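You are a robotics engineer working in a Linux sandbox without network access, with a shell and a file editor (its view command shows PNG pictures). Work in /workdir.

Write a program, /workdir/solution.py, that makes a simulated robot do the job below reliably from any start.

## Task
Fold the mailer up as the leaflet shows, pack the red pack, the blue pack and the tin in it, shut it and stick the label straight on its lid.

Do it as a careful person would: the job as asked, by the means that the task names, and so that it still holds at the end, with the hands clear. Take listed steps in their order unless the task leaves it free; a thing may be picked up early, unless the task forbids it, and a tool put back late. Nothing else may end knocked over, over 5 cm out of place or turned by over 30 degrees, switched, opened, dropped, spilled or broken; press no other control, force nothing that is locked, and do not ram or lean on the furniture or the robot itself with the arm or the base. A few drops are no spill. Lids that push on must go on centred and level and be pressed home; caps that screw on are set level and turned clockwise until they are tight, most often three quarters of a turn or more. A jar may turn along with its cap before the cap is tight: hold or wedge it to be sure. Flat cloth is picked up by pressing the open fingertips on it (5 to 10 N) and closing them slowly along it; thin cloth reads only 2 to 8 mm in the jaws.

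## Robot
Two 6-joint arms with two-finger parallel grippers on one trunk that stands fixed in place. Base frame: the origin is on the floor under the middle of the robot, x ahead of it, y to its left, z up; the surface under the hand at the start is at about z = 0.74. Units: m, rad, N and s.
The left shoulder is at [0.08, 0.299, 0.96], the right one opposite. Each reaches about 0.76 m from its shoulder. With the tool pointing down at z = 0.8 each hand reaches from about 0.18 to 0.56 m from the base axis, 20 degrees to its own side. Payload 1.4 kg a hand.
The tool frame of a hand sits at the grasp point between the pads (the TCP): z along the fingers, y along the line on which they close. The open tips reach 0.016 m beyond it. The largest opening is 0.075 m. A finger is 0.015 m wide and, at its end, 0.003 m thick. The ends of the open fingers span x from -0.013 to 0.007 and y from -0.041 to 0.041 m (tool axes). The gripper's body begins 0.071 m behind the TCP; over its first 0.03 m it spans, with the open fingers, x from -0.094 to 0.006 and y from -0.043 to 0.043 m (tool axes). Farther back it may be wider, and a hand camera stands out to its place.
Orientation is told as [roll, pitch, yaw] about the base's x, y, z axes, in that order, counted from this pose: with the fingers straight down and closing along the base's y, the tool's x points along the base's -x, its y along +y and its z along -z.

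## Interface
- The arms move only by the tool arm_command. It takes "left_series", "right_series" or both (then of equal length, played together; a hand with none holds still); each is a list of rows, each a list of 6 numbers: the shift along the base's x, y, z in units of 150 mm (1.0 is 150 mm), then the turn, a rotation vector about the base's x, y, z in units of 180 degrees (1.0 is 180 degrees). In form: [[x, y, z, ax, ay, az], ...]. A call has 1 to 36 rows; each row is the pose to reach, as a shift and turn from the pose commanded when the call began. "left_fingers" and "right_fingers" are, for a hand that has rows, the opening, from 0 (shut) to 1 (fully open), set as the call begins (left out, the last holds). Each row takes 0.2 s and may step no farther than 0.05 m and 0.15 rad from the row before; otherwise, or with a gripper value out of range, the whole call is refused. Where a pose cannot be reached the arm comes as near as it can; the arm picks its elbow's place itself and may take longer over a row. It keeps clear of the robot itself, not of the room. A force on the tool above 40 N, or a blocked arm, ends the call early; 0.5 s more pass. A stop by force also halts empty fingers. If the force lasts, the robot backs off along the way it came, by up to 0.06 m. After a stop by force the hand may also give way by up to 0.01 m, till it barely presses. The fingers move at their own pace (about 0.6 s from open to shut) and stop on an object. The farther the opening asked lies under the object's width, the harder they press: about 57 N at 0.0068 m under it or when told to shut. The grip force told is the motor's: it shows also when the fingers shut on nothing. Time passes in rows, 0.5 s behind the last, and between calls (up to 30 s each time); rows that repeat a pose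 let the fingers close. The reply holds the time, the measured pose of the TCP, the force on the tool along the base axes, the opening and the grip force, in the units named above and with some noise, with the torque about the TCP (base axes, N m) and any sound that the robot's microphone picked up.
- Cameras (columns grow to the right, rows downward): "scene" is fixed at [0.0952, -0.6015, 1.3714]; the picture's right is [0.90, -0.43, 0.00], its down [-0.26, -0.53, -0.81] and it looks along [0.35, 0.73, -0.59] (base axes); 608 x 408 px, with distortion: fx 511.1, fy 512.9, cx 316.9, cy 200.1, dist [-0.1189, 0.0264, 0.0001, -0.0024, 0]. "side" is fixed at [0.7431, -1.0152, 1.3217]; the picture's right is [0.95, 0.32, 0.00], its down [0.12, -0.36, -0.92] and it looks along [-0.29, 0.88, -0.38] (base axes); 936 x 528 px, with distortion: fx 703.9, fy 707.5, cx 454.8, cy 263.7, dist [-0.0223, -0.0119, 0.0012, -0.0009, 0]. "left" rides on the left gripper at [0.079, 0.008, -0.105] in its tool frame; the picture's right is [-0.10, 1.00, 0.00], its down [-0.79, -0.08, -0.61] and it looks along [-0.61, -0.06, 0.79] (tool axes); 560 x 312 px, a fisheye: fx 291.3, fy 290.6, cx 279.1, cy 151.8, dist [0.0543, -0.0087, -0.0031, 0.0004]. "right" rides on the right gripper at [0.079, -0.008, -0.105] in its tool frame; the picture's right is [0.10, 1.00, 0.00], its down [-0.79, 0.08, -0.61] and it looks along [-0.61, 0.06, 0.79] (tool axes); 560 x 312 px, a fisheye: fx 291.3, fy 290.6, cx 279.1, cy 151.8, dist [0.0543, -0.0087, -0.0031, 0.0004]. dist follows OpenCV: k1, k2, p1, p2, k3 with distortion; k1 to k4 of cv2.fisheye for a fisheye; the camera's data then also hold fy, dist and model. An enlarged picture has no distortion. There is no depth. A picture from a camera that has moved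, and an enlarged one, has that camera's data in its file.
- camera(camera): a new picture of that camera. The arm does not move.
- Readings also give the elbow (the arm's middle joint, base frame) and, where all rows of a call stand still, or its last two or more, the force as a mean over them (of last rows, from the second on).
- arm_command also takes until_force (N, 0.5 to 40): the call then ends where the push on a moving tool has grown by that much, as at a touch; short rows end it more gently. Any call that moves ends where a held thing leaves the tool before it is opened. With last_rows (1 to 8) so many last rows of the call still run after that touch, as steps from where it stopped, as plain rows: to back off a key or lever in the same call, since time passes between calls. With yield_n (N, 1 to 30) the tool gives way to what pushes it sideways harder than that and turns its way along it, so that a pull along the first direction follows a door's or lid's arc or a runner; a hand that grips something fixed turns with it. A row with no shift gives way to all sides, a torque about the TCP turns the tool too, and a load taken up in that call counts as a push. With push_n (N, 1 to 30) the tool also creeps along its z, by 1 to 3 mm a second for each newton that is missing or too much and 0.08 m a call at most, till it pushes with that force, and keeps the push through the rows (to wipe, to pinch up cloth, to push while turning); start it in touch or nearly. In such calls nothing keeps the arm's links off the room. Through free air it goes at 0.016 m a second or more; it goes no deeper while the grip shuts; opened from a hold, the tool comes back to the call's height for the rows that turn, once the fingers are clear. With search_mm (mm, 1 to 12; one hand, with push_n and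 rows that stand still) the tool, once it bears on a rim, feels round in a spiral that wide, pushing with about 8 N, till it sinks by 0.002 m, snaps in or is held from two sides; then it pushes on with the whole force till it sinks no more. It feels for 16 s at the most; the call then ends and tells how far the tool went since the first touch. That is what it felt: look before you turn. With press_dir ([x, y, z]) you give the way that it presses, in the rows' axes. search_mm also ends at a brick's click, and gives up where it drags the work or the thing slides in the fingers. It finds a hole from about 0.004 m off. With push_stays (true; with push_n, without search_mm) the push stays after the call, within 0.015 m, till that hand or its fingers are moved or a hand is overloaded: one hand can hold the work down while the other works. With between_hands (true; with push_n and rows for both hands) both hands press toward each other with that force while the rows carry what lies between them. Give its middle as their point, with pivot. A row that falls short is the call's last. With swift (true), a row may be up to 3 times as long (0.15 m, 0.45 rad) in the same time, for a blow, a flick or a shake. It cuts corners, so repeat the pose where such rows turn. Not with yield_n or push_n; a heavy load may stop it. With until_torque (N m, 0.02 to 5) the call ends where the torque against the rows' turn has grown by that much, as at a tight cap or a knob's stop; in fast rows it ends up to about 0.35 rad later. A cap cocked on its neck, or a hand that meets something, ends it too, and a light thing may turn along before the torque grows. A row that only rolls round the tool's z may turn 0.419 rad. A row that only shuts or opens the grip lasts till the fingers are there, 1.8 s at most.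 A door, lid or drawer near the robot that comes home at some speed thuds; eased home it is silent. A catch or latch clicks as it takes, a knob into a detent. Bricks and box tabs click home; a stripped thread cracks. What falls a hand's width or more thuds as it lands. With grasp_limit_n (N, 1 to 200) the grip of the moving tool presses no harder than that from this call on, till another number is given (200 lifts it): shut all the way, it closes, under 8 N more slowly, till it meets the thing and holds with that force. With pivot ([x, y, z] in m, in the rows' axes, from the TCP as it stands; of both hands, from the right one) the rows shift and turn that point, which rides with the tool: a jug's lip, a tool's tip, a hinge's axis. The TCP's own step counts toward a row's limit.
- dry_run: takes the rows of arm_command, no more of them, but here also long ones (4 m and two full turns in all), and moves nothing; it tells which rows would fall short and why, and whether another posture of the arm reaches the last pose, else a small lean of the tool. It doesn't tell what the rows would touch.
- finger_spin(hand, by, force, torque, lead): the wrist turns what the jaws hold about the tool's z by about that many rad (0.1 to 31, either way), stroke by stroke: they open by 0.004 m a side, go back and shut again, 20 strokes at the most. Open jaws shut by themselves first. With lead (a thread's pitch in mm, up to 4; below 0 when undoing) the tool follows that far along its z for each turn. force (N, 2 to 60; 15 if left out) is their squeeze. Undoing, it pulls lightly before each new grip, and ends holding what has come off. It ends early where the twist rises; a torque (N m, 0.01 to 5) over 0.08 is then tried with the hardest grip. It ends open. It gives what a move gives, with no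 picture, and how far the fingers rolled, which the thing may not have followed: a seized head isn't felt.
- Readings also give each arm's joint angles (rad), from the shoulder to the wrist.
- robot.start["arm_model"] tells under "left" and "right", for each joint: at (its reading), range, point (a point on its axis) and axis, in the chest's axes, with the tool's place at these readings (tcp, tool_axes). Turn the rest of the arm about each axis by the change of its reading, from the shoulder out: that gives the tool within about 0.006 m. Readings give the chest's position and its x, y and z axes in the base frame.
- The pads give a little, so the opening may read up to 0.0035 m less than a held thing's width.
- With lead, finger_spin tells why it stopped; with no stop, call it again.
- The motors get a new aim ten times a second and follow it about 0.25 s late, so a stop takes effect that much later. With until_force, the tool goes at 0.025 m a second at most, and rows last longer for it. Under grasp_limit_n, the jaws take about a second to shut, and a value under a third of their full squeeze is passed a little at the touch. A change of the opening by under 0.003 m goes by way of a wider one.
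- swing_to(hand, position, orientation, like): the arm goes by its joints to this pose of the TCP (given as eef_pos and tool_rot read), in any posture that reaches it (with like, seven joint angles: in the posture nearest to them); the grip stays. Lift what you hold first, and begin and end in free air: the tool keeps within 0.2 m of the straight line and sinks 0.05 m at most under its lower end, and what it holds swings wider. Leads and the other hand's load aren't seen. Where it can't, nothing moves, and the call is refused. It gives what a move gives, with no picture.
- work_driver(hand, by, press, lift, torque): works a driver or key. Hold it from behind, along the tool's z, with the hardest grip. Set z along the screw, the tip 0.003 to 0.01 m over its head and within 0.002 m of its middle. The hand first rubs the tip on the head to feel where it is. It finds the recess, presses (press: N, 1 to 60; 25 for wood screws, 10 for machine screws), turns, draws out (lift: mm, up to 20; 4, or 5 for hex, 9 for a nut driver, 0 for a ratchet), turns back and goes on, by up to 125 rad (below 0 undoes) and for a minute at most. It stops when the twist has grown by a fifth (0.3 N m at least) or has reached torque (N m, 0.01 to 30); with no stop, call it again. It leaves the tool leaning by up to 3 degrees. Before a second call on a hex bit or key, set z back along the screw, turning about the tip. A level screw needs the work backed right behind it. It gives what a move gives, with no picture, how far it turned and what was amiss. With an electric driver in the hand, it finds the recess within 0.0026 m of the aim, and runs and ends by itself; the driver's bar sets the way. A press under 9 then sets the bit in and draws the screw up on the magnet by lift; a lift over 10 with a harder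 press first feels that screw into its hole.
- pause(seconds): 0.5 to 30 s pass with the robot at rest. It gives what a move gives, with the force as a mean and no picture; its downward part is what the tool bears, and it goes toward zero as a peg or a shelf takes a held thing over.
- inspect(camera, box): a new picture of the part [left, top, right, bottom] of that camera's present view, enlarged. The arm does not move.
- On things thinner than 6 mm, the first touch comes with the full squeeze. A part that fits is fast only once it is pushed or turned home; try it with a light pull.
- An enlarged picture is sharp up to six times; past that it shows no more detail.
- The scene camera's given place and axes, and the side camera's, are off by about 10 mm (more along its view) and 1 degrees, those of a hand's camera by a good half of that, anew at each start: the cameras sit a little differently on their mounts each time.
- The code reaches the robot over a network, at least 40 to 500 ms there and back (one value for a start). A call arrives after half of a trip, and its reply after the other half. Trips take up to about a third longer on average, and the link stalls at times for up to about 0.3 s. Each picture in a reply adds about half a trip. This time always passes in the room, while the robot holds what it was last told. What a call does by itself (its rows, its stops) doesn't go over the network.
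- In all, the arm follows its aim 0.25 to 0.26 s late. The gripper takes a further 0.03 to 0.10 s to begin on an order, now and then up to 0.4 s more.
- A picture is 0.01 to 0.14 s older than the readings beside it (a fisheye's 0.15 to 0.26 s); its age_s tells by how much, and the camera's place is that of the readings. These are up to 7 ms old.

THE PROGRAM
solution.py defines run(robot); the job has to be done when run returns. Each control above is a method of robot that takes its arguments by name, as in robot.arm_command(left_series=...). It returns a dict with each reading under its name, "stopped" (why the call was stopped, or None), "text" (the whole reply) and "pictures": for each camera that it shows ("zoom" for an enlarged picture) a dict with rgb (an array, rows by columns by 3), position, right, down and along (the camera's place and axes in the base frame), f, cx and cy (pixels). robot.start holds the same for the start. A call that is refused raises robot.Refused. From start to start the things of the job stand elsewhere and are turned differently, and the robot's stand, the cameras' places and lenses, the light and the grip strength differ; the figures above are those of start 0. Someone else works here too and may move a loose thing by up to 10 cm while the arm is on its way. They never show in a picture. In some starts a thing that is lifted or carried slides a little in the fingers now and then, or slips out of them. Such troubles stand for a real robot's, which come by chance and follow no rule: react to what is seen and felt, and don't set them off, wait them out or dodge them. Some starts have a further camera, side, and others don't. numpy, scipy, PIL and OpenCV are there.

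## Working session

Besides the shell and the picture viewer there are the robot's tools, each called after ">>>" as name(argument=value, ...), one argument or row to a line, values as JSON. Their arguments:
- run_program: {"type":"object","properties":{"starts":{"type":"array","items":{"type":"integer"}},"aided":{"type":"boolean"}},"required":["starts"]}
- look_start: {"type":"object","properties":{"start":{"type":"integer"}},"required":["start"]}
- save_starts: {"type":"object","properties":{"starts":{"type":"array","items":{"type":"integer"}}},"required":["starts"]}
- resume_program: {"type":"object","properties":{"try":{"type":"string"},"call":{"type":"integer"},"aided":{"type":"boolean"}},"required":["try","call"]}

Start 0 reads:
time: 0.0
left_eef_pos: [0.361, 0.2779, 0.9557]
left_tool_rot: [0.011, -0.005, 0.0]
left_ft_force: [0.0, 0.7, 0.1]
left_wrist_torque: [-0.01, 0.0, 0.0]
left_width: 0.0751
left_grip_force: 0.0
left_joint angles: [0.07, 0.281, 0.0, 1.599, 1.258, 1.581, 0.07]
left_elbow: [0.153, 0.2931, 1.2142]
right_eef_pos: [0.3211, -0.0879, 0.9564]
right_tool_rot: [0.01, -0.002, 0.005]
right_ft_force: [-0.5, -0.1, -0.1]
right_wrist_torque: [0.0, 0.03, -0.01]
right_width: 0.0751
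right_grip_force: 0.1
right_joint angles: [0.604, 0.379, 0.0, 1.466, 1.29, 1.564, 0.6]
right_elbow: [0.1572, -0.2331, 1.2051]
chest position: [0.0003, 0.0001, 0.96]
chest axes: [[1.0, 0.0, 0.0], [0.0, 1.0, 0.0], [0.0, 0.0, 1.0]]
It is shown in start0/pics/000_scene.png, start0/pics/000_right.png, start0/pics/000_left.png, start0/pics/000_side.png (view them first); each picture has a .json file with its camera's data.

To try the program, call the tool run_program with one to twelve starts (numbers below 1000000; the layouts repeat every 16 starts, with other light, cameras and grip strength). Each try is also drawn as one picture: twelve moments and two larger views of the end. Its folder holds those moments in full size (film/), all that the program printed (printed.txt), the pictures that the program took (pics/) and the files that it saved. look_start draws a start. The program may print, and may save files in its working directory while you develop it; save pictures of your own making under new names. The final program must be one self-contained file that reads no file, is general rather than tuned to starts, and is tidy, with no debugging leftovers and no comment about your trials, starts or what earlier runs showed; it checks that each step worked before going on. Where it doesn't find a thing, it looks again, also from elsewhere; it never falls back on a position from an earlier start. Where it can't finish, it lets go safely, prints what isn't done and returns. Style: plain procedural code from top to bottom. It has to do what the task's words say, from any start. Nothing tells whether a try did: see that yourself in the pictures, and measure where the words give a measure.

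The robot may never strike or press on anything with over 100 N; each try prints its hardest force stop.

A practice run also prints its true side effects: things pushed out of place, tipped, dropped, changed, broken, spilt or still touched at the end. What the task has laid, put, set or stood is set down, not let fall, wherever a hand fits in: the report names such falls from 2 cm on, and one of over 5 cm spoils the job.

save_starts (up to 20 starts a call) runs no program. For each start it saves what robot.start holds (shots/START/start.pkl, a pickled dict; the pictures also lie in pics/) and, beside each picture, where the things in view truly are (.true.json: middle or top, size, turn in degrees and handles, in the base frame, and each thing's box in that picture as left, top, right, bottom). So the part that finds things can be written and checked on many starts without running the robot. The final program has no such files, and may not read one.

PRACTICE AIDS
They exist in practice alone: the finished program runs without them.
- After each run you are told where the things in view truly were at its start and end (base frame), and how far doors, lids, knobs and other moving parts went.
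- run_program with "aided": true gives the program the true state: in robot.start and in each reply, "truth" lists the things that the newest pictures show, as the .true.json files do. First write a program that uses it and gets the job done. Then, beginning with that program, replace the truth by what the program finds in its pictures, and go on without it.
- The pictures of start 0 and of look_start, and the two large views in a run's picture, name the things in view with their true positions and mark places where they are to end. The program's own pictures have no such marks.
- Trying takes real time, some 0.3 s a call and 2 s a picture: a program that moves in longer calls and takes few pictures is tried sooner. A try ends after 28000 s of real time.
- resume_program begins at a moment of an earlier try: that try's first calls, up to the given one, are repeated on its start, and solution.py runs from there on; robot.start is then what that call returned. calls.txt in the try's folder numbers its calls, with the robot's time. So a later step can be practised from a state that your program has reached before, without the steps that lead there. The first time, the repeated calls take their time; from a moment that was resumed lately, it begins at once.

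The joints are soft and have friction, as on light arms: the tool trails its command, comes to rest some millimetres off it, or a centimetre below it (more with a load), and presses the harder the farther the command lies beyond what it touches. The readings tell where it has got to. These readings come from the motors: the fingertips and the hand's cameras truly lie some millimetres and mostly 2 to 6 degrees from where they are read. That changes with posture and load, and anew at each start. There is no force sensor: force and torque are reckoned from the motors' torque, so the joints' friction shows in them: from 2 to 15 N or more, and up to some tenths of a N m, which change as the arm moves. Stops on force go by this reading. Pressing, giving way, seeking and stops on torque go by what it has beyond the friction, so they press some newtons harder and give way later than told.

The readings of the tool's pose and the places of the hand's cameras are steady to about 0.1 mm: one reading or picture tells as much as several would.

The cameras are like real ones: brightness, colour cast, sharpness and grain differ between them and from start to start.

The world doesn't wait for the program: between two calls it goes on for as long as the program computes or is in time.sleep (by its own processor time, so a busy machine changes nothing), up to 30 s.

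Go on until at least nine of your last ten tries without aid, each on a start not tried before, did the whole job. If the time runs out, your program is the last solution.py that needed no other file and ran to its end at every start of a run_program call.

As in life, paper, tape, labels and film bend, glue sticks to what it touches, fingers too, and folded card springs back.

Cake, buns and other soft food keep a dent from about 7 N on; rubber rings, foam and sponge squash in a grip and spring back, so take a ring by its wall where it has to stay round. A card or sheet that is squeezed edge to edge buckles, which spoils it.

```bash
cd /workdir && ls -laR . | head -60 && nproc && free -g && python3 -c "import cv2, numpy, scipy; print(cv2.__version__, numpy.__version__, scipy.__version__)"
```

```text
.:
total 16
drwxr-xr-x  4 agent agent 4096 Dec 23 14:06 .
drwxr-xr-x 22 root  root  4096 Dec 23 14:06 ..
drwxr-xr-x  2 agent agent 4096 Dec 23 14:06 pics
drwxr-xr-x  3 agent agent 4096 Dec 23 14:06 start0

./pics:
total 8
drwxr-xr-x 2 agent agent 4096 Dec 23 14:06 .
drwxr-xr-x 4 agent agent 4096 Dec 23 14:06 ..

./start0:
total 12
drwxr-xr-x 3 agent agent 4096 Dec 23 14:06 .
drwxr-xr-x 4 agent agent 4096 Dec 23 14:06 ..
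drwxr-xr-x 2 agent agent 4096 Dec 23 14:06 pics

./start0/pics:
total 1588
drwxr-xr-x 2 agent agent   4096 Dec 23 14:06 .
drwxr-xr-x 3 agent agent   4096 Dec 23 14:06 ..
-rw-r--r-- 1 agent agent    275 Jan  1  1970 000_left.json
-rw-r--r-- 1 agent agent 231052 Jan  1  1970 000_left.png
-rw-r--r-- 1 agent agent    275 Jan  1  1970 000_right.json
-rw-r--r-- 1 agent agent 283590 Jan  1  1970 000_right.png
-rw-r--r-- 1 agent agent    278 Jan  1  1970 000_scene.json
-rw-r--r-- 1 agent agent 347205 Jan  1  1970 000_scene.png
-rw-r--r-- 1 agent agent    277 Jan  1  1970 000_side.json
-rw-r--r-- 1 agent agent 729982 Jan  1  1970 000_side.png
2
               total        used        free      shared  buff/cache   available
Mem:               3           0           3           0           0           3
Swap:              0           0           0
4.12.0 2.3.5 1.16.1
```

View /workdir/start0/pics/000_scene.png

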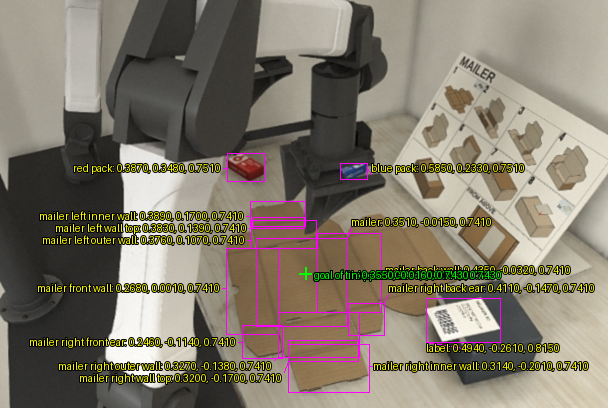

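View /workdir/start0/pics/000_right.png

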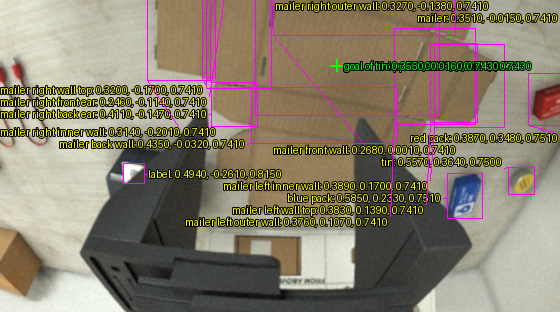

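View /workdir/start0/pics/000_left.png

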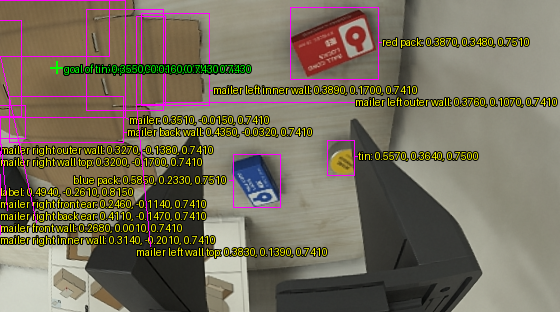

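View /workdir/start0/pics/000_side.png

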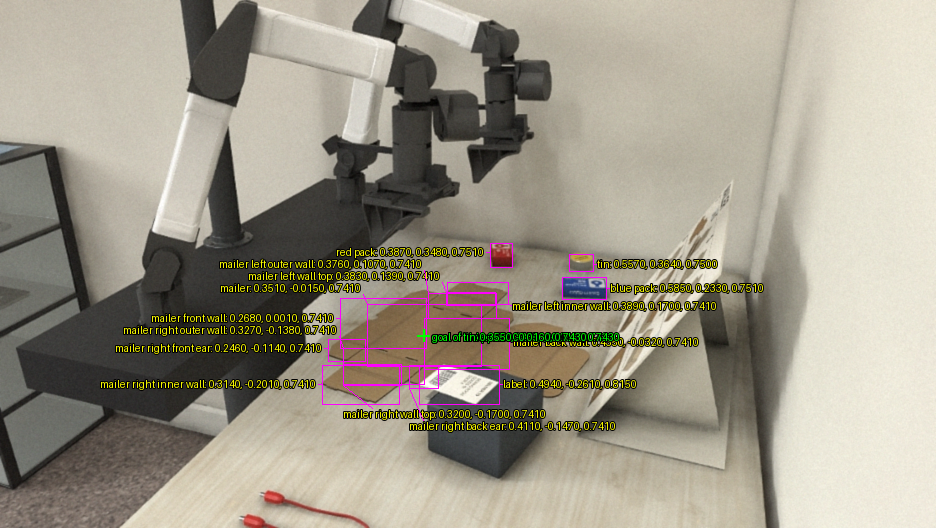

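>>> save_starts(
  starts=[0,1,2,3,4,5,6,7,8,9,10,11,12,13,14,15],
)

```text
shots/0: start.pkl, pics/000_scene.true.json, pics/000_right.true.json, pics/000_left.true.json, pics/000_side.true.json
shots/1: start.pkl, pics/000_scene.true.json, pics/000_right.true.json, pics/000_left.true.json, pics/000_side.true.json
shots/2: start.pkl, pics/000_scene.true.json, pics/000_right.true.json, pics/000_left.true.json, pics/000_side.true.json
shots/3: start.pkl, pics/000_scene.true.json, pics/000_right.true.json, pics/000_left.true.json, pics/000_side.true.json
shots/4: start.pkl, pics/000_scene.true.json, pics/000_right.true.json, pics/000_left.true.json, pics/000_side.true.json
shots/5: start.pkl, pics/000_scene.true.json, pics/000_right.true.json, pics/000_left.true.json, pics/000_side.true.json
shots/6: start.pkl, pics/000_scene.true.json, pics/000_right.true.json, pics/000_left.true.json, pics/000_side.true.json
shots/7: start.pkl, pics/000_scene.true.json, pics/000_right.true.json, pics/000_left.true.json, pics/000_side.true.json
shots/8: start.pkl, pics/000_scene.true.json, pics/000_right.true.json, pics/000_left.true.json, pics/000_side.true.json
shots/9: start.pkl, pics/000_scene.true.json, pics/000_right.true.json, pics/000_left.true.json, pics/000_side.true.json
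shots/10: start.pkl, pics/000_scene.true.json, pics/000_right.true.json, pics/000_left.true.json, pics/000_side.true.json
shots/11: start.pkl, pics/000_scene.true.json, pics/000_right.true.json, pics/000_left.true.json, pics/000_side.true.json
shots/12: start.pkl, pics/000_scene.true.json, pics/000_right.true.json, pics/000_left.true.json, pics/000_side.true.json
shots/13: start.pkl, pics/000_scene.true.json, pics/000_right.true.json, pics/000_left.true.json, pics/000_side.true.json
shots/14: start.pkl, pics/000_scene.true.json, pics/000_right.true.json, pics/000_left.true.json, pics/000_side.true.json
shots/15: start.pkl, pics/000_scene.true.json, pics/000_right.true.json, pics/000_left.true.json, pics/000_side.true.json
```

```bash
cd /workdir && cat start0/pics/*.json; ls -R shots | head -40
```

```text
{"position": [0.2807, 0.2843, 1.0593], "right": [0.096, 0.9953, 0.0113], "down": [0.7844, -0.0826, 0.6147], "along": [0.6128, -0.0502, -0.7887], "f": 291.3, "cx": 279.1, "cy": 151.8, "fy": 290.6, "dist": [0.0543, -0.0087, -0.0031, 0.0004], "model": "fisheye", "age_s": 0.157}{"position": [0.2416, -0.0958, 1.0612], "right": [-0.1035, 0.9946, 0.0099], "down": [0.7854, 0.0756, 0.6142], "along": [0.6102, 0.0713, -0.789], "f": 291.3, "cx": 279.1, "cy": 151.8, "fy": 290.6, "dist": [0.0543, -0.0087, -0.0031, 0.0004], "model": "fisheye", "age_s": 0.197}{"position": [0.0952, -0.6015, 1.3714], "right": [0.9016, -0.4327, 0.0], "down": [-0.2563, -0.5342, -0.8056], "along": [0.3485, 0.7263, -0.5925], "f": 511.1, "cx": 316.9, "cy": 200.1, "fy": 512.9, "dist": [-0.1189, 0.0264, 0.0001, -0.0024, 0], "model": "radial", "age_s": 0.075}{"position": [0.7431, -1.0152, 1.3217], "right": [0.9489, 0.3155, 0.0], "down": [0.1213, -0.3648, -0.9232], "along": [-0.2913, 0.876, -0.3844], "f": 703.9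, "cx": 454.8, "cy": 263.7, "fy": 707.5, "dist": [-0.0223, -0.0119, 0.0012, -0.0009, 0], "model": "radial", "age_s": 0.059}shots:
0
1
10
11
12
13
14
15
2
3
4
5
6
7
8
9

shots/0:
pics
start.pkl

shots/0/pics:
000_left.json
000_left.png
000_left.true.json
000_right.json
000_right.png
000_right.true.json
000_scene.json
000_scene.png
000_scene.true.json
000_side.json
000_side.png
000_side.true.json

shots/1:
pics
start.pkl
```

```bash
cd /workdir && python3 -c "
import json,pickle
for c in ['scene','side','left','right']:
    print(c)
    d=json.load(open(f'shots/0/pics/000_{c}.true.json'))
    if isinstance(d,dict):
        for k,v in d.items(): print(' ',k,v)
    else:
        for v in d: print(' ',v)
s=pickle.load(open('shots/0/start.pkl','rb'))
for k,v in s.items():
    if k!='pictures': print(k,':',v)
for k,v in s['pictures'].items(): print(k,{a:(b if a!='rgb' else b.shape) for a,b in v.items()})
"
```

```text
scene
  time_s 0.0
  things [{'name': 'mailer', 'centre': [0.351, -0.015, 0.741], 'size': [0.191, 0.113, 0.003], 'yaw': -101.0, 'tilt': 0, 'foot_top_z': [0.74, 0.743], 'box': [256, 238, 347, 326]}, {'name': 'red pack', 'centre': [0.387, 0.348, 0.751], 'size': [0.082, 0.043, 0.023], 'yaw': -72.0, 'tilt': 0, 'foot_top_z': [0.74, 0.763], 'box': [227, 153, 264, 181]}, {'name': 'mailer inside', 'top': [0.355, -0.016, 0.743], 'size': [0.147, 0.086], 'yaw': -101.0}, {'name': 'blue pack', 'centre': [0.585, 0.233, 0.751], 'size': [0.082, 0.043, 0.023], 'yaw': -167.0, 'tilt': 0, 'foot_top_z': [0.74, 0.763], 'box': [340, 163, 367, 179]}, {'name': 'tin', 'centre': [0.557, 0.364, 0.75], 'size': [0.05, 0.05, 0.021], 'yaw': -134.0, 'tilt': 0, 'foot_top_z': [0.74, 0.761]}, {'name': 'label', 'centre': [0.494, -0.261, 0.815], 'size': [0.06, 0.088, 0.0], 'yaw': -104.0, 'tilt': 0,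 'foot_top_z': [0.814, 0.816], 'box': [426, 298, 500, 342]}, {'name': 'mailer right outer wall', 'centre': [0.327, -0.138, 0.741], 'moves': 'turns', 'axis': [-0.98, 0.2, 0.0], 'pivot': [0.332, -0.109, 0.741], 'now': -0.0, 'shut_open': [90.0, 0.0], 'box': [278, 312, 359, 357]}, {'name': 'mailer right wall top', 'centre': [0.32, -0.17, 0.741], 'moves': 'turns', 'axis': [-0.98, 0.2, 0.0], 'pivot': [0.321, -0.166, 0.741], 'now': 0.0, 'shut_open': [90.0, 0.0], 'box': [288, 340, 358, 361]}, {'name': 'mailer right front ear', 'centre': [0.246, -0.114, 0.741], 'handles': [[0.246, -0.134, 0.741]], 'moves': 'turns', 'axis': [-0.98, 0.2, 0.0], 'pivot': [0.249, -0.089, 0.741], 'now': -0.0, 'shut_open': [90.0, 0.0], 'box': [242, 325, 282, 358]}, {'name': 'mailer right back ear', 'centre': [0.411, -0.147, 0.741], 'handles': [[0.403, -0.166, 0.741]], 'moves': 'turns', 'axis': [-0.98, 0.2, 0.0], 'pivot': [0.418, -0.123, 0.741], 'now': 0.0, 'shut_open': [90.0, 0.0], 'box': [348, 303, 384, 335]}, {'name': 'mailer front wall', 'centre': [0.268, 0.001, 0.741], 'moves': 'turns', 'axis': [0.2, 0.98, 0.0], 'pivot': [0.296, -0.004, 0.741], 'now': 0.0, 'shut_open': [90.0, 0.0], 'box': [226, 248, 278, 334]}, {'name': 'mailer right inner wall', 'centre': [0.314, -0.201, 0.741], 'handles': [[0.31, -0.221, 0.741]], 'moves': 'turns', 'axis': [-0.98, 0.2, 0.0], 'pivot': [0.32, -0.173, 0.741], 'now': 0.0, 'shut_open': [90.0, 0.0], 'box': [288, 344, 369, 392]}, {'name': 'mailer left inner wall', 'centre': [0.389, 0.17, 0.741], 'handles': [[0.393, 0.19, 0.741]], 'moves': 'turns', 'axis': [0.98, -0.2, 0.0], 'pivot': [0.383, 0.142, 0.741], 'now': 0.0, 'shut_open': [90.0, 0.0], 'box': [250, 201, 305, 226]}, {'name': 'mailer back wall', 'centre': [0.435, -0.032, 0.741], 'moves': 'turns', 'axis': [-0.2, -0.98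, 0.0], 'pivot': [0.407, -0.027, 0.741], 'now': -0.0, 'shut_open': [90.0, 0.0], 'box': [317, 233, 381, 312]}, {'name': 'mailer left wall top', 'centre': [0.383, 0.139, 0.741], 'moves': 'turns', 'axis': [0.98, -0.2, 0.0], 'pivot': [0.382, 0.135, 0.741], 'now': 0.0, 'shut_open': [90.0, 0.0], 'box': [253, 217, 304, 228]}, {'name': 'mailer left outer wall', 'centre': [0.376, 0.107, 0.741], 'moves': 'turns', 'axis': [0.98, -0.2, 0.0], 'pivot': [0.37, 0.078, 0.741], 'now': -0.0, 'shut_open': [90.0, 0.0], 'box': [251, 220, 316, 248]}]
side
  time_s 0.0
  things [{'name': 'mailer', 'centre': [0.351, -0.015, 0.741], 'size': [0.191, 0.113, 0.003], 'yaw': -101.0, 'tilt': 0, 'foot_top_z': [0.74, 0.743], 'box': [367, 304, 481, 366]}, {'name': 'red pack', 'centre': [0.387, 0.348, 0.751], 'size': [0.082, 0.043, 0.023], 'yaw': -72.0, 'tilt': 0, 'foot_top_z': [0.74, 0.763], 'box': [490, 243, 512, 267]}, {'name': 'mailer inside', 'top': [0.355, -0.016, 0.743], 'size': [0.147, 0.086], 'yaw': -101.0}, {'name': 'blue pack', 'centre': [0.585, 0.233, 0.751], 'size': [0.082, 0.043, 0.023], 'yaw': -167.0, 'tilt': 0, 'foot_top_z': [0.74, 0.763], 'box': [562, 277, 606, 299]}, {'name': 'tin', 'centre': [0.557, 0.364, 0.75], 'size': [0.05, 0.05, 0.021], 'yaw': -134.0, 'tilt': 0, 'foot_top_z': [0.74, 0.761], 'box': [569, 254, 593, 271]}, {'name': 'label', 'centre': [0.494, -0.261, 0.815], 'size': [0.06, 0.088, 0.0], 'yaw': -104.0, 'tilt': 0, 'foot_top_z': [0.814, 0.816], 'box': [419, 365, 499, 404]}, {'name': 'mailer right outer wall', 'centre': [0.327, -0.138, 0.741], 'moves': 'turns', 'axis': [-0.98, 0.2, 0.0], 'pivot': [0.332, -0.109, 0.741], 'now': -0.0, 'shut_open': [90.0, 0.0], 'box': [343, 348, 424, 384]}, {'name': 'mailer right wall top', 'centre': [0.32, -0.17, 0.741], 'moves': 'turns', 'axis':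 [-0.98, 0.2, 0.0], 'pivot': [0.321, -0.166, 0.741], 'now': 0.0, 'shut_open': [90.0, 0.0], 'box': [343, 364, 401, 385]}, {'name': 'mailer right front ear', 'centre': [0.246, -0.114, 0.741], 'handles': [[0.246, -0.134, 0.741]], 'moves': 'turns', 'axis': [-0.98, 0.2, 0.0], 'pivot': [0.249, -0.089, 0.741], 'now': -0.0, 'shut_open': [90.0, 0.0], 'box': [328, 339, 365, 361]}, {'name': 'mailer right back ear', 'centre': [0.411, -0.147, 0.741], 'handles': [[0.403, -0.166, 0.741]], 'moves': 'turns', 'axis': [-0.98, 0.2, 0.0], 'pivot': [0.418, -0.123, 0.741], 'now': 0.0, 'shut_open': [90.0, 0.0], 'box': [409, 365, 438, 388]}, {'name': 'mailer front wall', 'centre': [0.268, 0.001, 0.741], 'moves': 'turns', 'axis': [0.2, 0.98, 0.0], 'pivot': [0.296, -0.004, 0.741], 'now': 0.0, 'shut_open': [90.0, 0.0], 'box': [340, 298, 426, 348]}, {'name': 'mailer right inner wall', 'centre': [0.314, -0.201, 0.741], 'handles': [[0.31, -0.221, 0.741]], 'moves': 'turns', 'axis': [-0.98, 0.2, 0.0], 'pivot': [0.32, -0.173, 0.741], 'now': 0.0, 'shut_open': [90.0, 0.0], 'box': [322, 365, 399, 404]}, {'name': 'mailer left inner wall', 'centre': [0.389, 0.17, 0.741], 'handles': [[0.393, 0.19, 0.741]], 'moves': 'turns', 'axis': [0.98, -0.2, 0.0], 'pivot': [0.383, 0.142, 0.741], 'now': 0.0, 'shut_open': [90.0, 0.0], 'box': [447, 282, 508, 304]}, {'name': 'mailer back wall', 'centre': [0.435, -0.032, 0.741], 'moves': 'turns', 'axis': [-0.2, -0.98, 0.0], 'pivot': [0.407, -0.027, 0.741], 'now': -0.0, 'shut_open': [90.0, 0.0], 'box': [424, 318, 509, 369]}, {'name': 'mailer left wall top', 'centre': [0.383, 0.139, 0.741], 'moves': 'turns', 'axis': [0.98, -0.2, 0.0], 'pivot': [0.382, 0.135, 0.741], 'now': 0.0, 'shut_open': [90.0, 0.0], 'box': [446, 292, 495, 305]}, {'name': 'mailer left outer wall', 'centre': [0.376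, 0.107, 0.741], 'moves': 'turns', 'axis': [0.98, -0.2, 0.0], 'pivot': [0.37, 0.078, 0.741], 'now': -0.0, 'shut_open': [90.0, 0.0], 'box': [428, 293, 496, 318]}]
left
  time_s 0.0
  things [{'name': 'mailer', 'centre': [0.351, -0.015, 0.741], 'size': [0.191, 0.113, 0.003], 'yaw': -101.0, 'tilt': 0, 'foot_top_z': [0.74, 0.743], 'box': [-26, 0, 125, 117]}, {'name': 'red pack', 'centre': [0.387, 0.348, 0.751], 'size': [0.082, 0.043, 0.023], 'yaw': -72.0, 'tilt': 0, 'foot_top_z': [0.74, 0.763], 'box': [290, 7, 378, 79]}, {'name': 'mailer inside', 'top': [0.355, -0.016, 0.743], 'size': [0.147, 0.086], 'yaw': -101.0}, {'name': 'blue pack', 'centre': [0.585, 0.233, 0.751], 'size': [0.082, 0.043, 0.023], 'yaw': -167.0, 'tilt': 0, 'foot_top_z': [0.74, 0.763], 'box': [233, 154, 280, 207]}, {'name': 'tin', 'centre': [0.557, 0.364, 0.75], 'size': [0.05, 0.05, 0.021], 'yaw': -134.0, 'tilt': 0, 'foot_top_z': [0.74, 0.761], 'box': [327, 140, 354, 175]}, {'name': 'label', 'centre': [0.494, -0.261, 0.815], 'size': [0.06, 0.088, 0.0], 'yaw': -104.0, 'tilt': 0, 'foot_top_z': [0.814, 0.816], 'box': [-44, 175, -2, 214]}, {'name': 'mailer right outer wall', 'centre': [0.327, -0.138, 0.741], 'moves': 'turns', 'axis': [-0.98, 0.2, 0.0], 'pivot': [0.332, -0.109, 0.741], 'now': -0.0, 'shut_open': [90.0, 0.0], 'box': [-48, 20, 21, 116]}, {'name': 'mailer right wall top', 'centre': [0.32, -0.17, 0.741], 'moves': 'turns', 'axis': [-0.98, 0.2, 0.0], 'pivot': [0.321, -0.166, 0.741], 'now': 0.0, 'shut_open': [90.0, 0.0], 'box': [-48, 32, -4, 112]}, {'name': 'mailer right front ear', 'centre': [0.246, -0.114, 0.741], 'handles': [[0.246, -0.134, 0.741]], 'moves': 'turns', 'axis': [-0.98, 0.2, 0.0], 'pivot': [0.249, -0.089, 0.741], 'now': -0.0, 'shut_open': [90.0, 0.0], 'box': [-49, -12, -3, 49]}, {'name':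 'mailer right back ear', 'centre': [0.411, -0.147, 0.741], 'handles': [[0.403, -0.166, 0.741]], 'moves': 'turns', 'axis': [-0.98, 0.2, 0.0], 'pivot': [0.418, -0.123, 0.741], 'now': 0.0, 'shut_open': [90.0, 0.0], 'box': [-10, 105, 25, 138]}, {'name': 'mailer front wall', 'centre': [0.268, 0.001, 0.741], 'moves': 'turns', 'axis': [0.2, 0.98, 0.0], 'pivot': [0.296, -0.004, 0.741], 'now': 0.0, 'shut_open': [90.0, 0.0], 'box': [-37, -51, 109, 56]}, {'name': 'mailer right inner wall', 'centre': [0.314, -0.201, 0.741], 'handles': [[0.31, -0.221, 0.741]], 'moves': 'turns', 'axis': [-0.98, 0.2, 0.0], 'pivot': [0.32, -0.173, 0.741], 'now': 0.0, 'shut_open': [90.0, 0.0], 'box': [-65, 31, -6, 115]}, {'name': 'mailer left inner wall', 'centre': [0.389, 0.17, 0.741], 'handles': [[0.393, 0.19, 0.741]], 'moves': 'turns', 'axis': [0.98, -0.2, 0.0], 'pivot': [0.383, 0.142, 0.741], 'now': 0.0, 'shut_open': [90.0, 0.0], 'box': [141, 13, 209, 105]}, {'name': 'mailer back wall', 'centre': [0.435, -0.032, 0.741], 'moves': 'turns', 'axis': [-0.2, -0.98, 0.0], 'pivot': [0.407, -0.027, 0.741], 'now': -0.0, 'shut_open': [90.0, 0.0], 'box': [9, 96, 123, 142]}, {'name': 'mailer left wall top', 'centre': [0.383, 0.139, 0.741], 'moves': 'turns', 'axis': [0.98, -0.2, 0.0], 'pivot': [0.382, 0.135, 0.741], 'now': 0.0, 'shut_open': [90.0, 0.0], 'box': [136, 16, 165, 104]}, {'name': 'mailer left outer wall', 'centre': [0.376, 0.107, 0.741], 'moves': 'turns', 'axis': [0.98, -0.2, 0.0], 'pivot': [0.37, 0.078, 0.741], 'now': -0.0, 'shut_open': [90.0, 0.0], 'box': [86, 9, 163, 110]}]
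right
  time_s 0.0
  things [{'name': 'mailer', 'centre': [0.351, -0.015, 0.741], 'size': [0.191, 0.113, 0.003], 'yaw': -101.0, 'tilt': 0, 'foot_top_z': [0.74, 0.743], 'box': [255, -10, 439, 115]}, {'name': 'red pack', 'centre': [0.387, 0.348, 0.751], 'size': [0.082, 0.043, 0.023], 'yaw': -72.0, 'tilt': 0, 'foot_top_z': [0.74, 0.763], 'box': [528, 73, 580, 125]}, {'name': 'mailer inside', 'top': [0.355, -0.016, 0.743], 'size': [0.147, 0.086], 'yaw': -101.0}, {'name': 'blue pack', 'centre': [0.585, 0.233, 0.751], 'size': [0.082, 0.043, 0.023], 'yaw': -167.0, 'tilt': 0, 'foot_top_z': [0.74, 0.763], 'box': [447, 173, 482, 218]}, {'name': 'tin', 'centre': [0.557, 0.364, 0.75], 'size': [0.05, 0.05, 0.021], 'yaw': -134.0, 'tilt': 0, 'foot_top_z': [0.74, 0.761], 'box': [508, 167, 534, 194]}, {'name': 'label', 'centre': [0.494, -0.261, 0.815], 'size': [0.06, 0.088, 0.0], 'yaw': -104.0, 'tilt': 0, 'foot_top_z': [0.814, 0.816], 'box': [123, 163, 144, 183]}, {'name': 'mailer right outer wall', 'centre': [0.327, -0.138, 0.741], 'moves': 'turns', 'axis': [-0.98, 0.2, 0.0], 'pivot': [0.332, -0.109, 0.741], 'now': -0.0, 'shut_open': [90.0, 0.0], 'box': [206, -21, 271, 88]}, {'name': 'mailer right wall top', 'centre': [0.32, -0.17, 0.741], 'moves': 'turns', 'axis': [-0.98, 0.2, 0.0], 'pivot': [0.321, -0.166, 0.741], 'now': 0.0, 'shut_open': [90.0, 0.0], 'box': [202, -16, 215, 77]}, {'name': 'mailer right front ear', 'centre': [0.246, -0.114, 0.741], 'handles': [[0.246, -0.134, 0.741]], 'moves': 'turns', 'axis': [-0.98, 0.2, 0.0], 'pivot': [0.249, -0.089, 0.741], 'now': -0.0, 'shut_open': [90.0, 0.0], 'box': [225, -64, 285, -10]}, {'name': 'mailer right back ear', 'centre': [0.411, -0.147, 0.741], 'handles': [[0.403, -0.166, 0.741]], 'moves': 'turns', 'axis': [-0.98, 0.2, 0.0], 'pivot':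 [0.418, -0.123, 0.741], 'now': 0.0, 'shut_open': [90.0, 0.0], 'box': [211, 82, 257, 126]}, {'name': 'mailer front wall', 'centre': [0.268, 0.001, 0.741], 'moves': 'turns', 'axis': [0.2, 0.98, 0.0], 'pivot': [0.296, -0.004, 0.741], 'now': 0.0, 'shut_open': [90.0, 0.0], 'box': [273, -63, 455, 35]}, {'name': 'mailer right inner wall', 'centre': [0.314, -0.201, 0.741], 'handles': [[0.31, -0.221, 0.741]], 'moves': 'turns', 'axis': [-0.98, 0.2, 0.0], 'pivot': [0.32, -0.173, 0.741], 'now': 0.0, 'shut_open': [90.0, 0.0], 'box': [147, -22, 210, 80]}, {'name': 'mailer left inner wall', 'centre': [0.389, 0.17, 0.741], 'handles': [[0.393, 0.19, 0.741]], 'moves': 'turns', 'axis': [0.98, -0.2, 0.0], 'pivot': [0.383, 0.142, 0.741], 'now': 0.0, 'shut_open': [90.0, 0.0], 'box': [434, 44, 504, 127]}, {'name': 'mailer back wall', 'centre': [0.435, -0.032, 0.741], 'moves': 'turns', 'axis': [-0.2, -0.98, 0.0], 'pivot': [0.407, -0.027, 0.741], 'now': -0.0, 'shut_open': [90.0, 0.0], 'box': [251, 87, 397, 143]}, {'name': 'mailer left wall top', 'centre': [0.383, 0.139, 0.741], 'moves': 'turns', 'axis': [0.98, -0.2, 0.0], 'pivot': [0.382, 0.135, 0.741], 'now': 0.0, 'shut_open': [90.0, 0.0], 'box': [430, 43, 477, 122]}, {'name': 'mailer left outer wall', 'centre': [0.376, 0.107, 0.741], 'moves': 'turns', 'axis': [0.98, -0.2, 0.0], 'pivot': [0.37, 0.078, 0.741], 'now': -0.0, 'shut_open': [90.0, 0.0], 'box': [394, 28, 475, 124]}]
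stopped : None
text : time: 0.0
left_eef_pos: [0.361, 0.2779, 0.9557]
left_tool_rot: [0.011, -0.005, 0.0]
left_ft_force: [0.0, 0.7, 0.1]
left_wrist_torque: [-0.01, 0.0, 0.0]
left_width: 0.0751
left_grip_force: 0.0
left_joint angles: [0.07, 0.281, 0.0, 1.599, 1.258, 1.581, 0.07]
left_elbow: [0.153, 0.2931, 1.2142]
right_eef_pos: [0.3211, -0.0879, 0.9564]
right_tool_rot: [0.01, -0.002, 0.005]
right_ft_force: [-0.5, -0.1, -0.1]
right_wrist_torque: [0.0, 0.03, -0.01]
right_width: 0.0751
right_grip_force: 0.1
right_joint angles: [0.604, 0.379, 0.0, 1.466, 1.29, 1.564, 0.6]
right_elbow: [0.1572, -0.2331, 1.2051]
chest position: [0.0003, 0.0001, 0.96]
chest axes: [[1.0, 0.0, 0.0], [0.0, 1.0, 0.0], [0.0, 0.0, 1.0]]
time : 0.0
left_eef_pos : [0.361, 0.2779, 0.9557]
left_tool_rot : [0.011, -0.005, 0.0]
left_ft_force : [0.0, 0.7, 0.1]
left_wrist_torque : [-0.01, 0.0, 0.0]
left_width : 0.0751
left_grip_force : 0.0
left_joint angles : [0.07, 0.281, 0.0, 1.599, 1.258, 1.581, 0.07]
left_elbow : [0.153, 0.2931, 1.2142]
right_eef_pos : [0.3211, -0.0879, 0.9564]
right_tool_rot : [0.01, -0.002, 0.005]
right_ft_force : [-0.5, -0.1, -0.1]
right_wrist_torque : [0.0, 0.03, -0.01]
right_width : 0.0751
right_grip_force : 0.1
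right_joint angles : [0.604, 0.379, 0.0, 1.466, 1.29, 1.564, 0.6]
right_elbow : [0.1572, -0.2331, 1.2051]
chest position : [0.0003, 0.0001, 0.96]
chest axes : [[1.0, 0.0, 0.0], [0.0, 1.0, 0.0], [0.0, 0.0, 1.0]]
arm_model : {'left': {'at': [0.06981, 0.281, 0.0, 1.59925, 1.25786, 1.58214, 0.06981], 'range': [[-2.58309, 3.01942], [-1.53589, 2.05949], [0.0, 0.0], [0.03491, 3.05433], [-1.53589, 1.53589], [0.03491, 3.10669], [-2.05949, 2.05949]], 'point': [[0.06, 0.3, -0.0409], [0.0799, 0.2986, 0.0], [0.0799, 0.2986, 0.0], [0.153, 0.2935, 0.2536], [0.404, 0.2759, 0.2362], [0.4437, 0.2732, 0.1623], [0.4044, 0.2763, 0.1269]], 'axis': [[0.0, 0.0, -1.0], [0.0698, 0.9976, 0.0], [0.0, 0.0, 0.0], [0.0698, 0.9976, 0.0], [0.0698, 0.9976, 0.0], [0.9976, -0.0698, 0.0036], [-0.0044, -0.011, 0.9999]], 'slides': [False, False, False, False, False, False, False], 'tcp': [0.361, 0.2778, -0.0043], 'tool_axes': [[-1.0, 0.0001, -0.0044], [0.0, 0.9999, 0.011], [0.0044, 0.011, -0.9999]]}, 'right': {'at': [0.60441, 0.37943, 0.0, 1.46555, 1.2891, 1.56329, 0.59987], 'range': [[-2.58309, 3.01942], [-1.53589, 2.05949], [0.0, 0.0], [0.03491, 3.05433], [-1.53589, 1.53589], [0.03491, 3.10669], [-2.05949, 2.05949]], 'point': [[0.06, -0.3, -0.0409], [0.0764, -0.2886, 0.0], [0.0764, -0.2886, 0.0], [0.1569, -0.233, 0.2452], [0.3644, -0.0898, 0.2366], [0.3973, -0.0671, 0.1629], [0.3649, -0.0891, 0.1273]], 'axis': [[0.0, 0.0, 1.0], [-0.5682, 0.8229, 0.0], [0.0, 0.0, 0.0], [-0.5682, 0.8229, 0.0], [-0.5682, 0.8229, 0.0], [-0.8228, -0.5682, -0.0074], [0.0018, 0.0104, -0.9999]], 'slides': [False, False, False, False, False, False, False], 'tcp': [0.3211, -0.088, -0.0037], 'tool_axes': [[-1.0, -0.0046, -0.0019], [-0.0046, 0.9999, 0.0104], [0.0018, 0.0104, -0.9999]]}}
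scene {'position': array([ 0.0952, -0.6015,  1.3714]), 'right': array([ 0.9016, -0.4327,  0.    ]), 'down': array([-0.2563, -0.5342, -0.8056]), 'along': array([ 0.3485,  0.7263, -0.5925]), 'f': 511.1, 'cx': 316.9, 'cy': 200.1, 'fy': 512.9, 'dist': array([-1.189e-01,  2.640e-02,  1.000e-04, -2.400e-03,  0.000e+00]), 'model': 'radial', 'age_s': 0.075, 'rgb': (408, 608, 3)}
right {'position': array([ 0.2416, -0.0958,  1.0612]), 'right': array([-0.1035,  0.9946,  0.0099]), 'down': array([0.7854, 0.0756, 0.6142]), 'along': array([ 0.6102,  0.0713, -0.789 ]), 'f': 291.3, 'cx': 279.1, 'cy': 151.8, 'fy': 290.6, 'dist': array([ 0.0543, -0.0087, -0.0031,  0.0004]), 'model': 'fisheye', 'age_s': 0.197, 'rgb': (312, 560, 3)}
left {'position': array([0.2807, 0.2843, 1.0593]), 'right': array([0.096 , 0.9953, 0.0113]), 'down': array([ 0.7844, -0.0826,  0.6147]), 'along': array([ 0.6128, -0.0502, -0.7887]), 'f': 291.3, 'cx': 279.1, 'cy': 151.8, 'fy': 290.6, 'dist': array([ 0.0543, -0.0087, -0.0031,  0.0004]), 'model': 'fisheye', 'age_s': 0.157, 'rgb': (312, 560, 3)}
side {'position': array([ 0.7431, -1.0152,  1.3217]), 'right': array([0.9489, 0.3155, 0.    ]), 'down': array([ 0.1213, -0.3648, -0.9232]), 'along': array([-0.2913,  0.876 , -0.3844]), 'f': 703.9, 'cx': 454.8, 'cy': 263.7, 'fy': 707.5, 'dist': array([-0.0223, -0.0119,  0.0012, -0.0009,  0.    ]), 'model': 'radial', 'age_s': 0.059, 'rgb': (528, 936, 3)}
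```

```bash
cd /workdir && mkdir -p tmp && python3 -c "
from PIL import Image
import numpy as np
ims=[Image.open(f'shots/{i}/pics/000_scene.png') for i in range(16)]
print([i.size for i in ims])
for k in range(2):
    W=Image.new('RGB',(608*3,408*3))
    for j in range(8): W.paste(ims[k*8+j],((j%3)*608,(j//3)*408))
    W.save(f'tmp/scenes{k}.png')
"
```

```text
[(608, 408), (608, 408), (608, 408), (608, 408), (608, 408), (608, 408), (608, 408), (608, 408), (608, 408), (608, 408), (608, 408), (608, 408), (608, 408), (608, 408), (608, 408), (608, 408)]
```

View /workdir/tmp/scenes0.png

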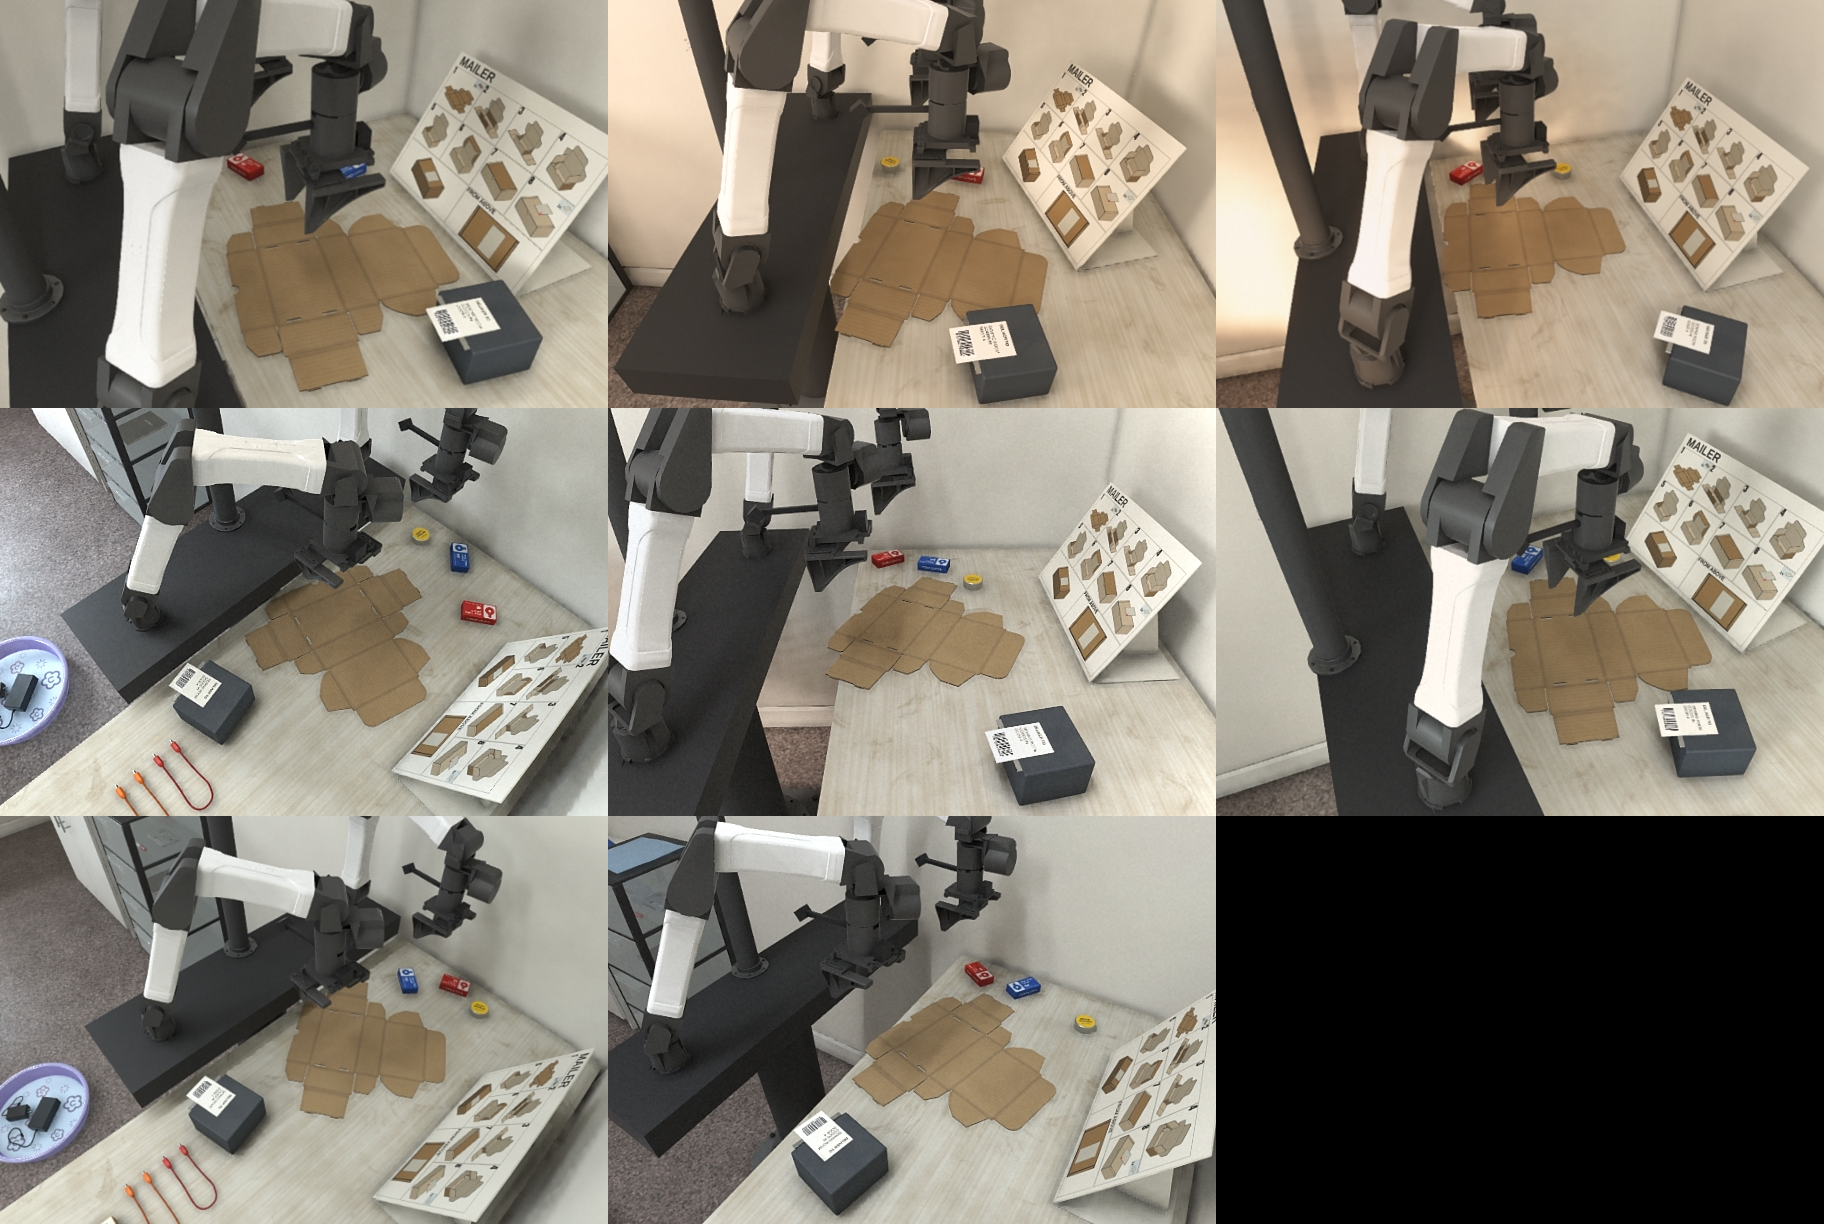

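View /workdir/tmp/scenes1.png

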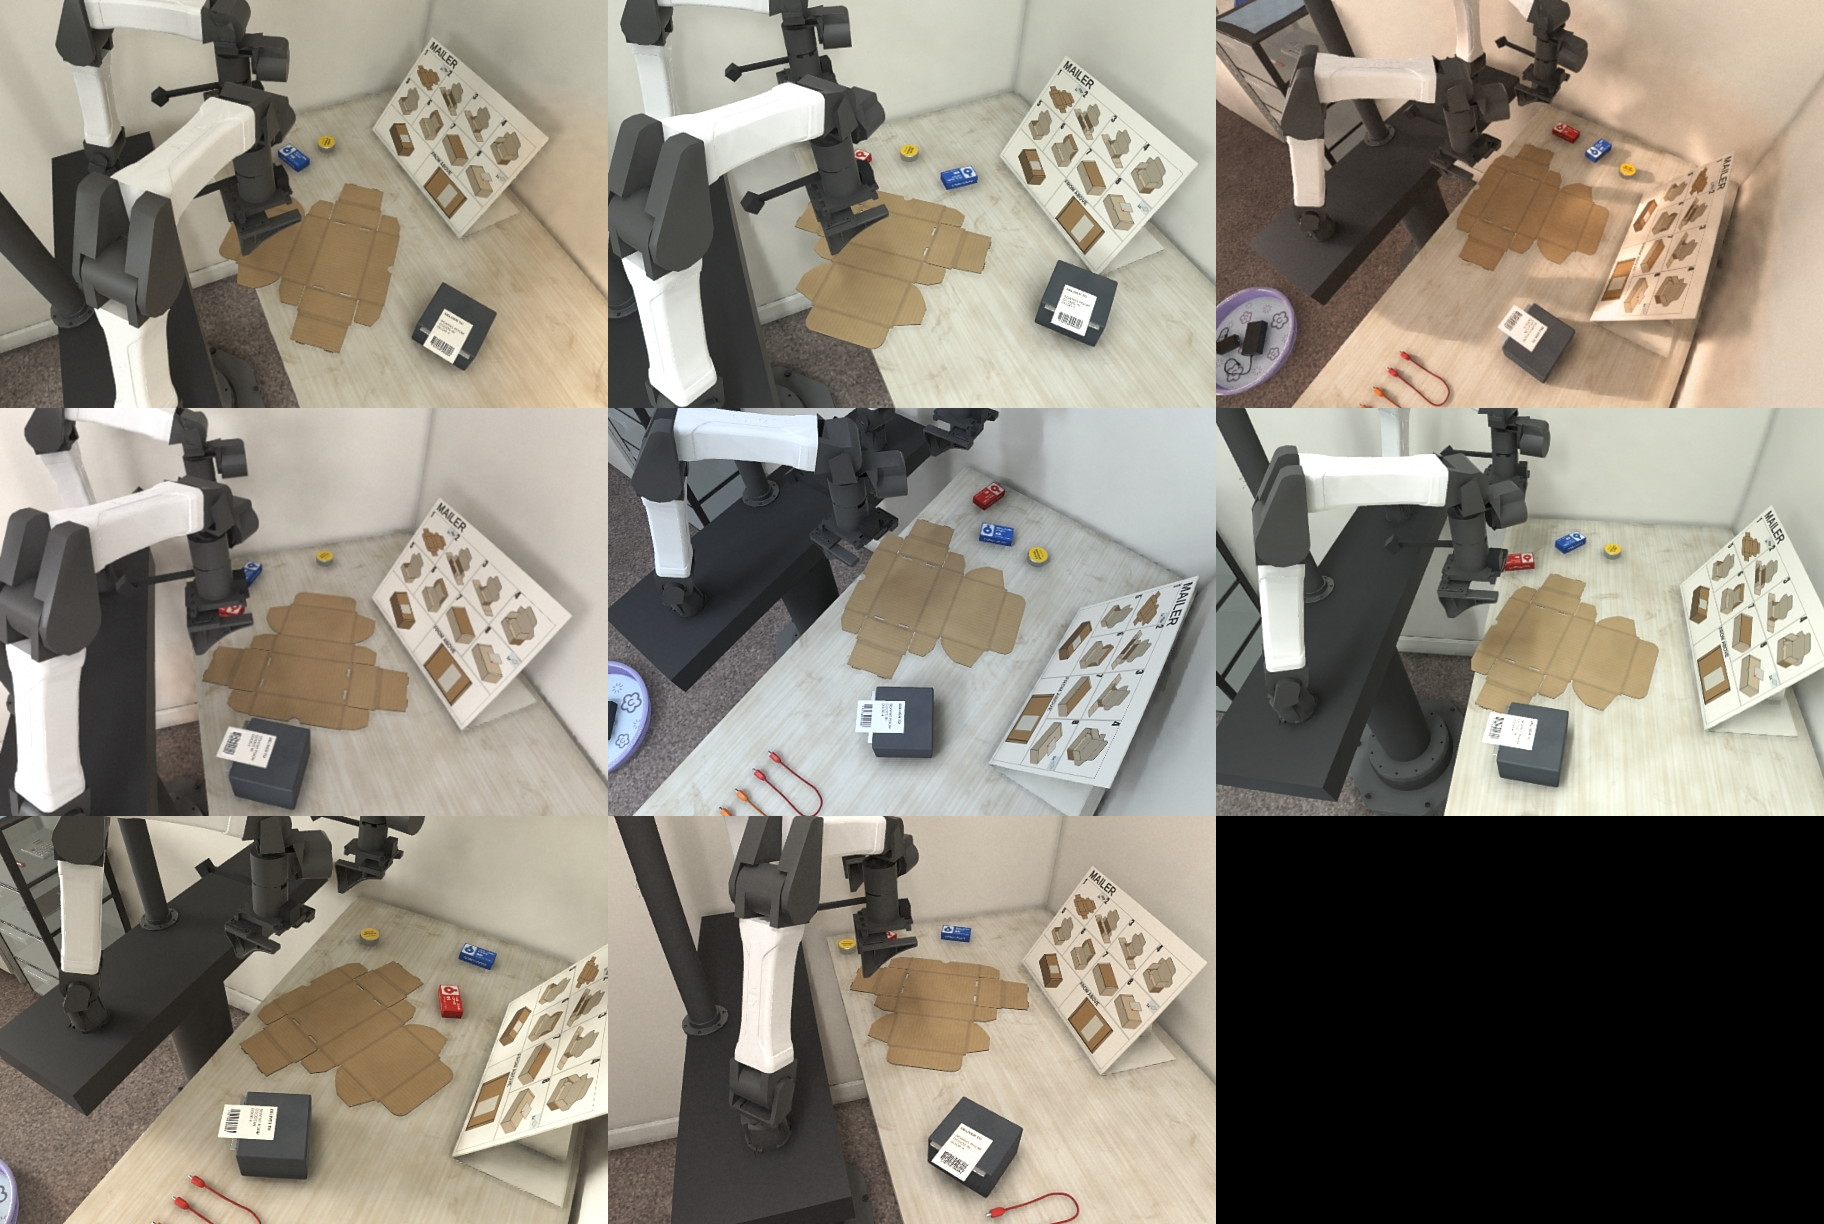

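```bash
cd /workdir && python3 -c "
import json,pickle,numpy as np
for i in range(16):
    d=json.load(open(f'shots/{i}/pics/000_scene.true.json'))
    T={t['name']:t for t in d['things']}
    s=pickle.load(open(f'shots/{i}/start.pkl','rb'))
    m=T['mailer']; b=T['mailer back wall']['pivot']; f=T['mailer front wall']['pivot']
    ang=np.degrees(np.arctan2(b[1]-f[1],b[0]-f[0]))
    print(i,'mailer',m['centre'],m['size'],'back dir %.0f'%ang,'| label',T['label']['centre'],T['label']['size'],T['label']['yaw'])
    print('    ',[(n,T[n]['centre'][:2],T[n]['yaw']) for n in ['red pack','blue pack','tin']], 'cam',s['pictures']['scene']['position'], s['pictures']['side']['position'] if 'side' in s['pictures'] else None, s['chest position'],len(T))
print(T['red pack']['size'],T['tin']['size'])
"
cat > solution.py <<'E'
import numpy as np, pickle
from PIL import Image
def run(robot):
    print([k for k in dir(robot) if not k.startswith('_')])
    r=robot.inspect(camera='scene',box=[400,50,520,150])
    print({k:(v if k!='rgb' else v.shape) for k,v in r['pictures']['zoom'].items()})
    print(r['text'])
    r=robot.inspect(camera='scene',box=[490,100,608,210])
    r=robot.inspect(camera='scene',box=[390,110,510,210])
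    r=robot.inspect(camera='scene',box=[440,160,590,290])
    r=robot.inspect(camera='scene',box=[380,45,608,295])
    r=robot.inspect(camera='scene',box=[215,190,470,400])
    r=robot.inspect(camera='scene',box=[410,270,550,390])
    r=robot.inspect(camera='side',box=[400,350,560,490])
    r=robot.inspect(camera='side',box=[330,60,560,260])
E
```

```text
0 mailer [0.351, -0.015, 0.741] [0.191, 0.113, 0.003] back dir -12 | label [0.494, -0.261, 0.815] [0.06, 0.088, 0.0] -104.0
     [('red pack', [0.387, 0.348], -72.0), ('blue pack', [0.585, 0.233], -167.0), ('tin', [0.557, 0.364], -134.0)] cam [ 0.0952 -0.6015  1.3714] [ 0.7431 -1.0152  1.3217] [0.0003, 0.0001, 0.96] 16
1 mailer [0.291, -0.079, 0.741] [0.191, 0.113, 0.003] back dir -18 | label [0.417, -0.337, 0.815] [0.06, 0.088, 0.0] -81.0
     [('red pack', [0.424, 0.196], 165.0), ('blue pack', [0.357, 0.345], 80.0), ('tin', [0.229, 0.23], -37.0)] cam [ 0.3443 -0.741   1.3694] [-0.1099 -1.4538  1.5036] [0.0, -0.0001, 0.96] 16Traceback (most recent call last):
  File "<string>", line 7, in <module>
    m=T['mailer']; b=T['mailer back wall']['pivot']; f=T['mailer front wall']['pivot']
                     ~^^^^^^^^^^^^^^^^^^^^
KeyError: 'mailer back wall'
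```

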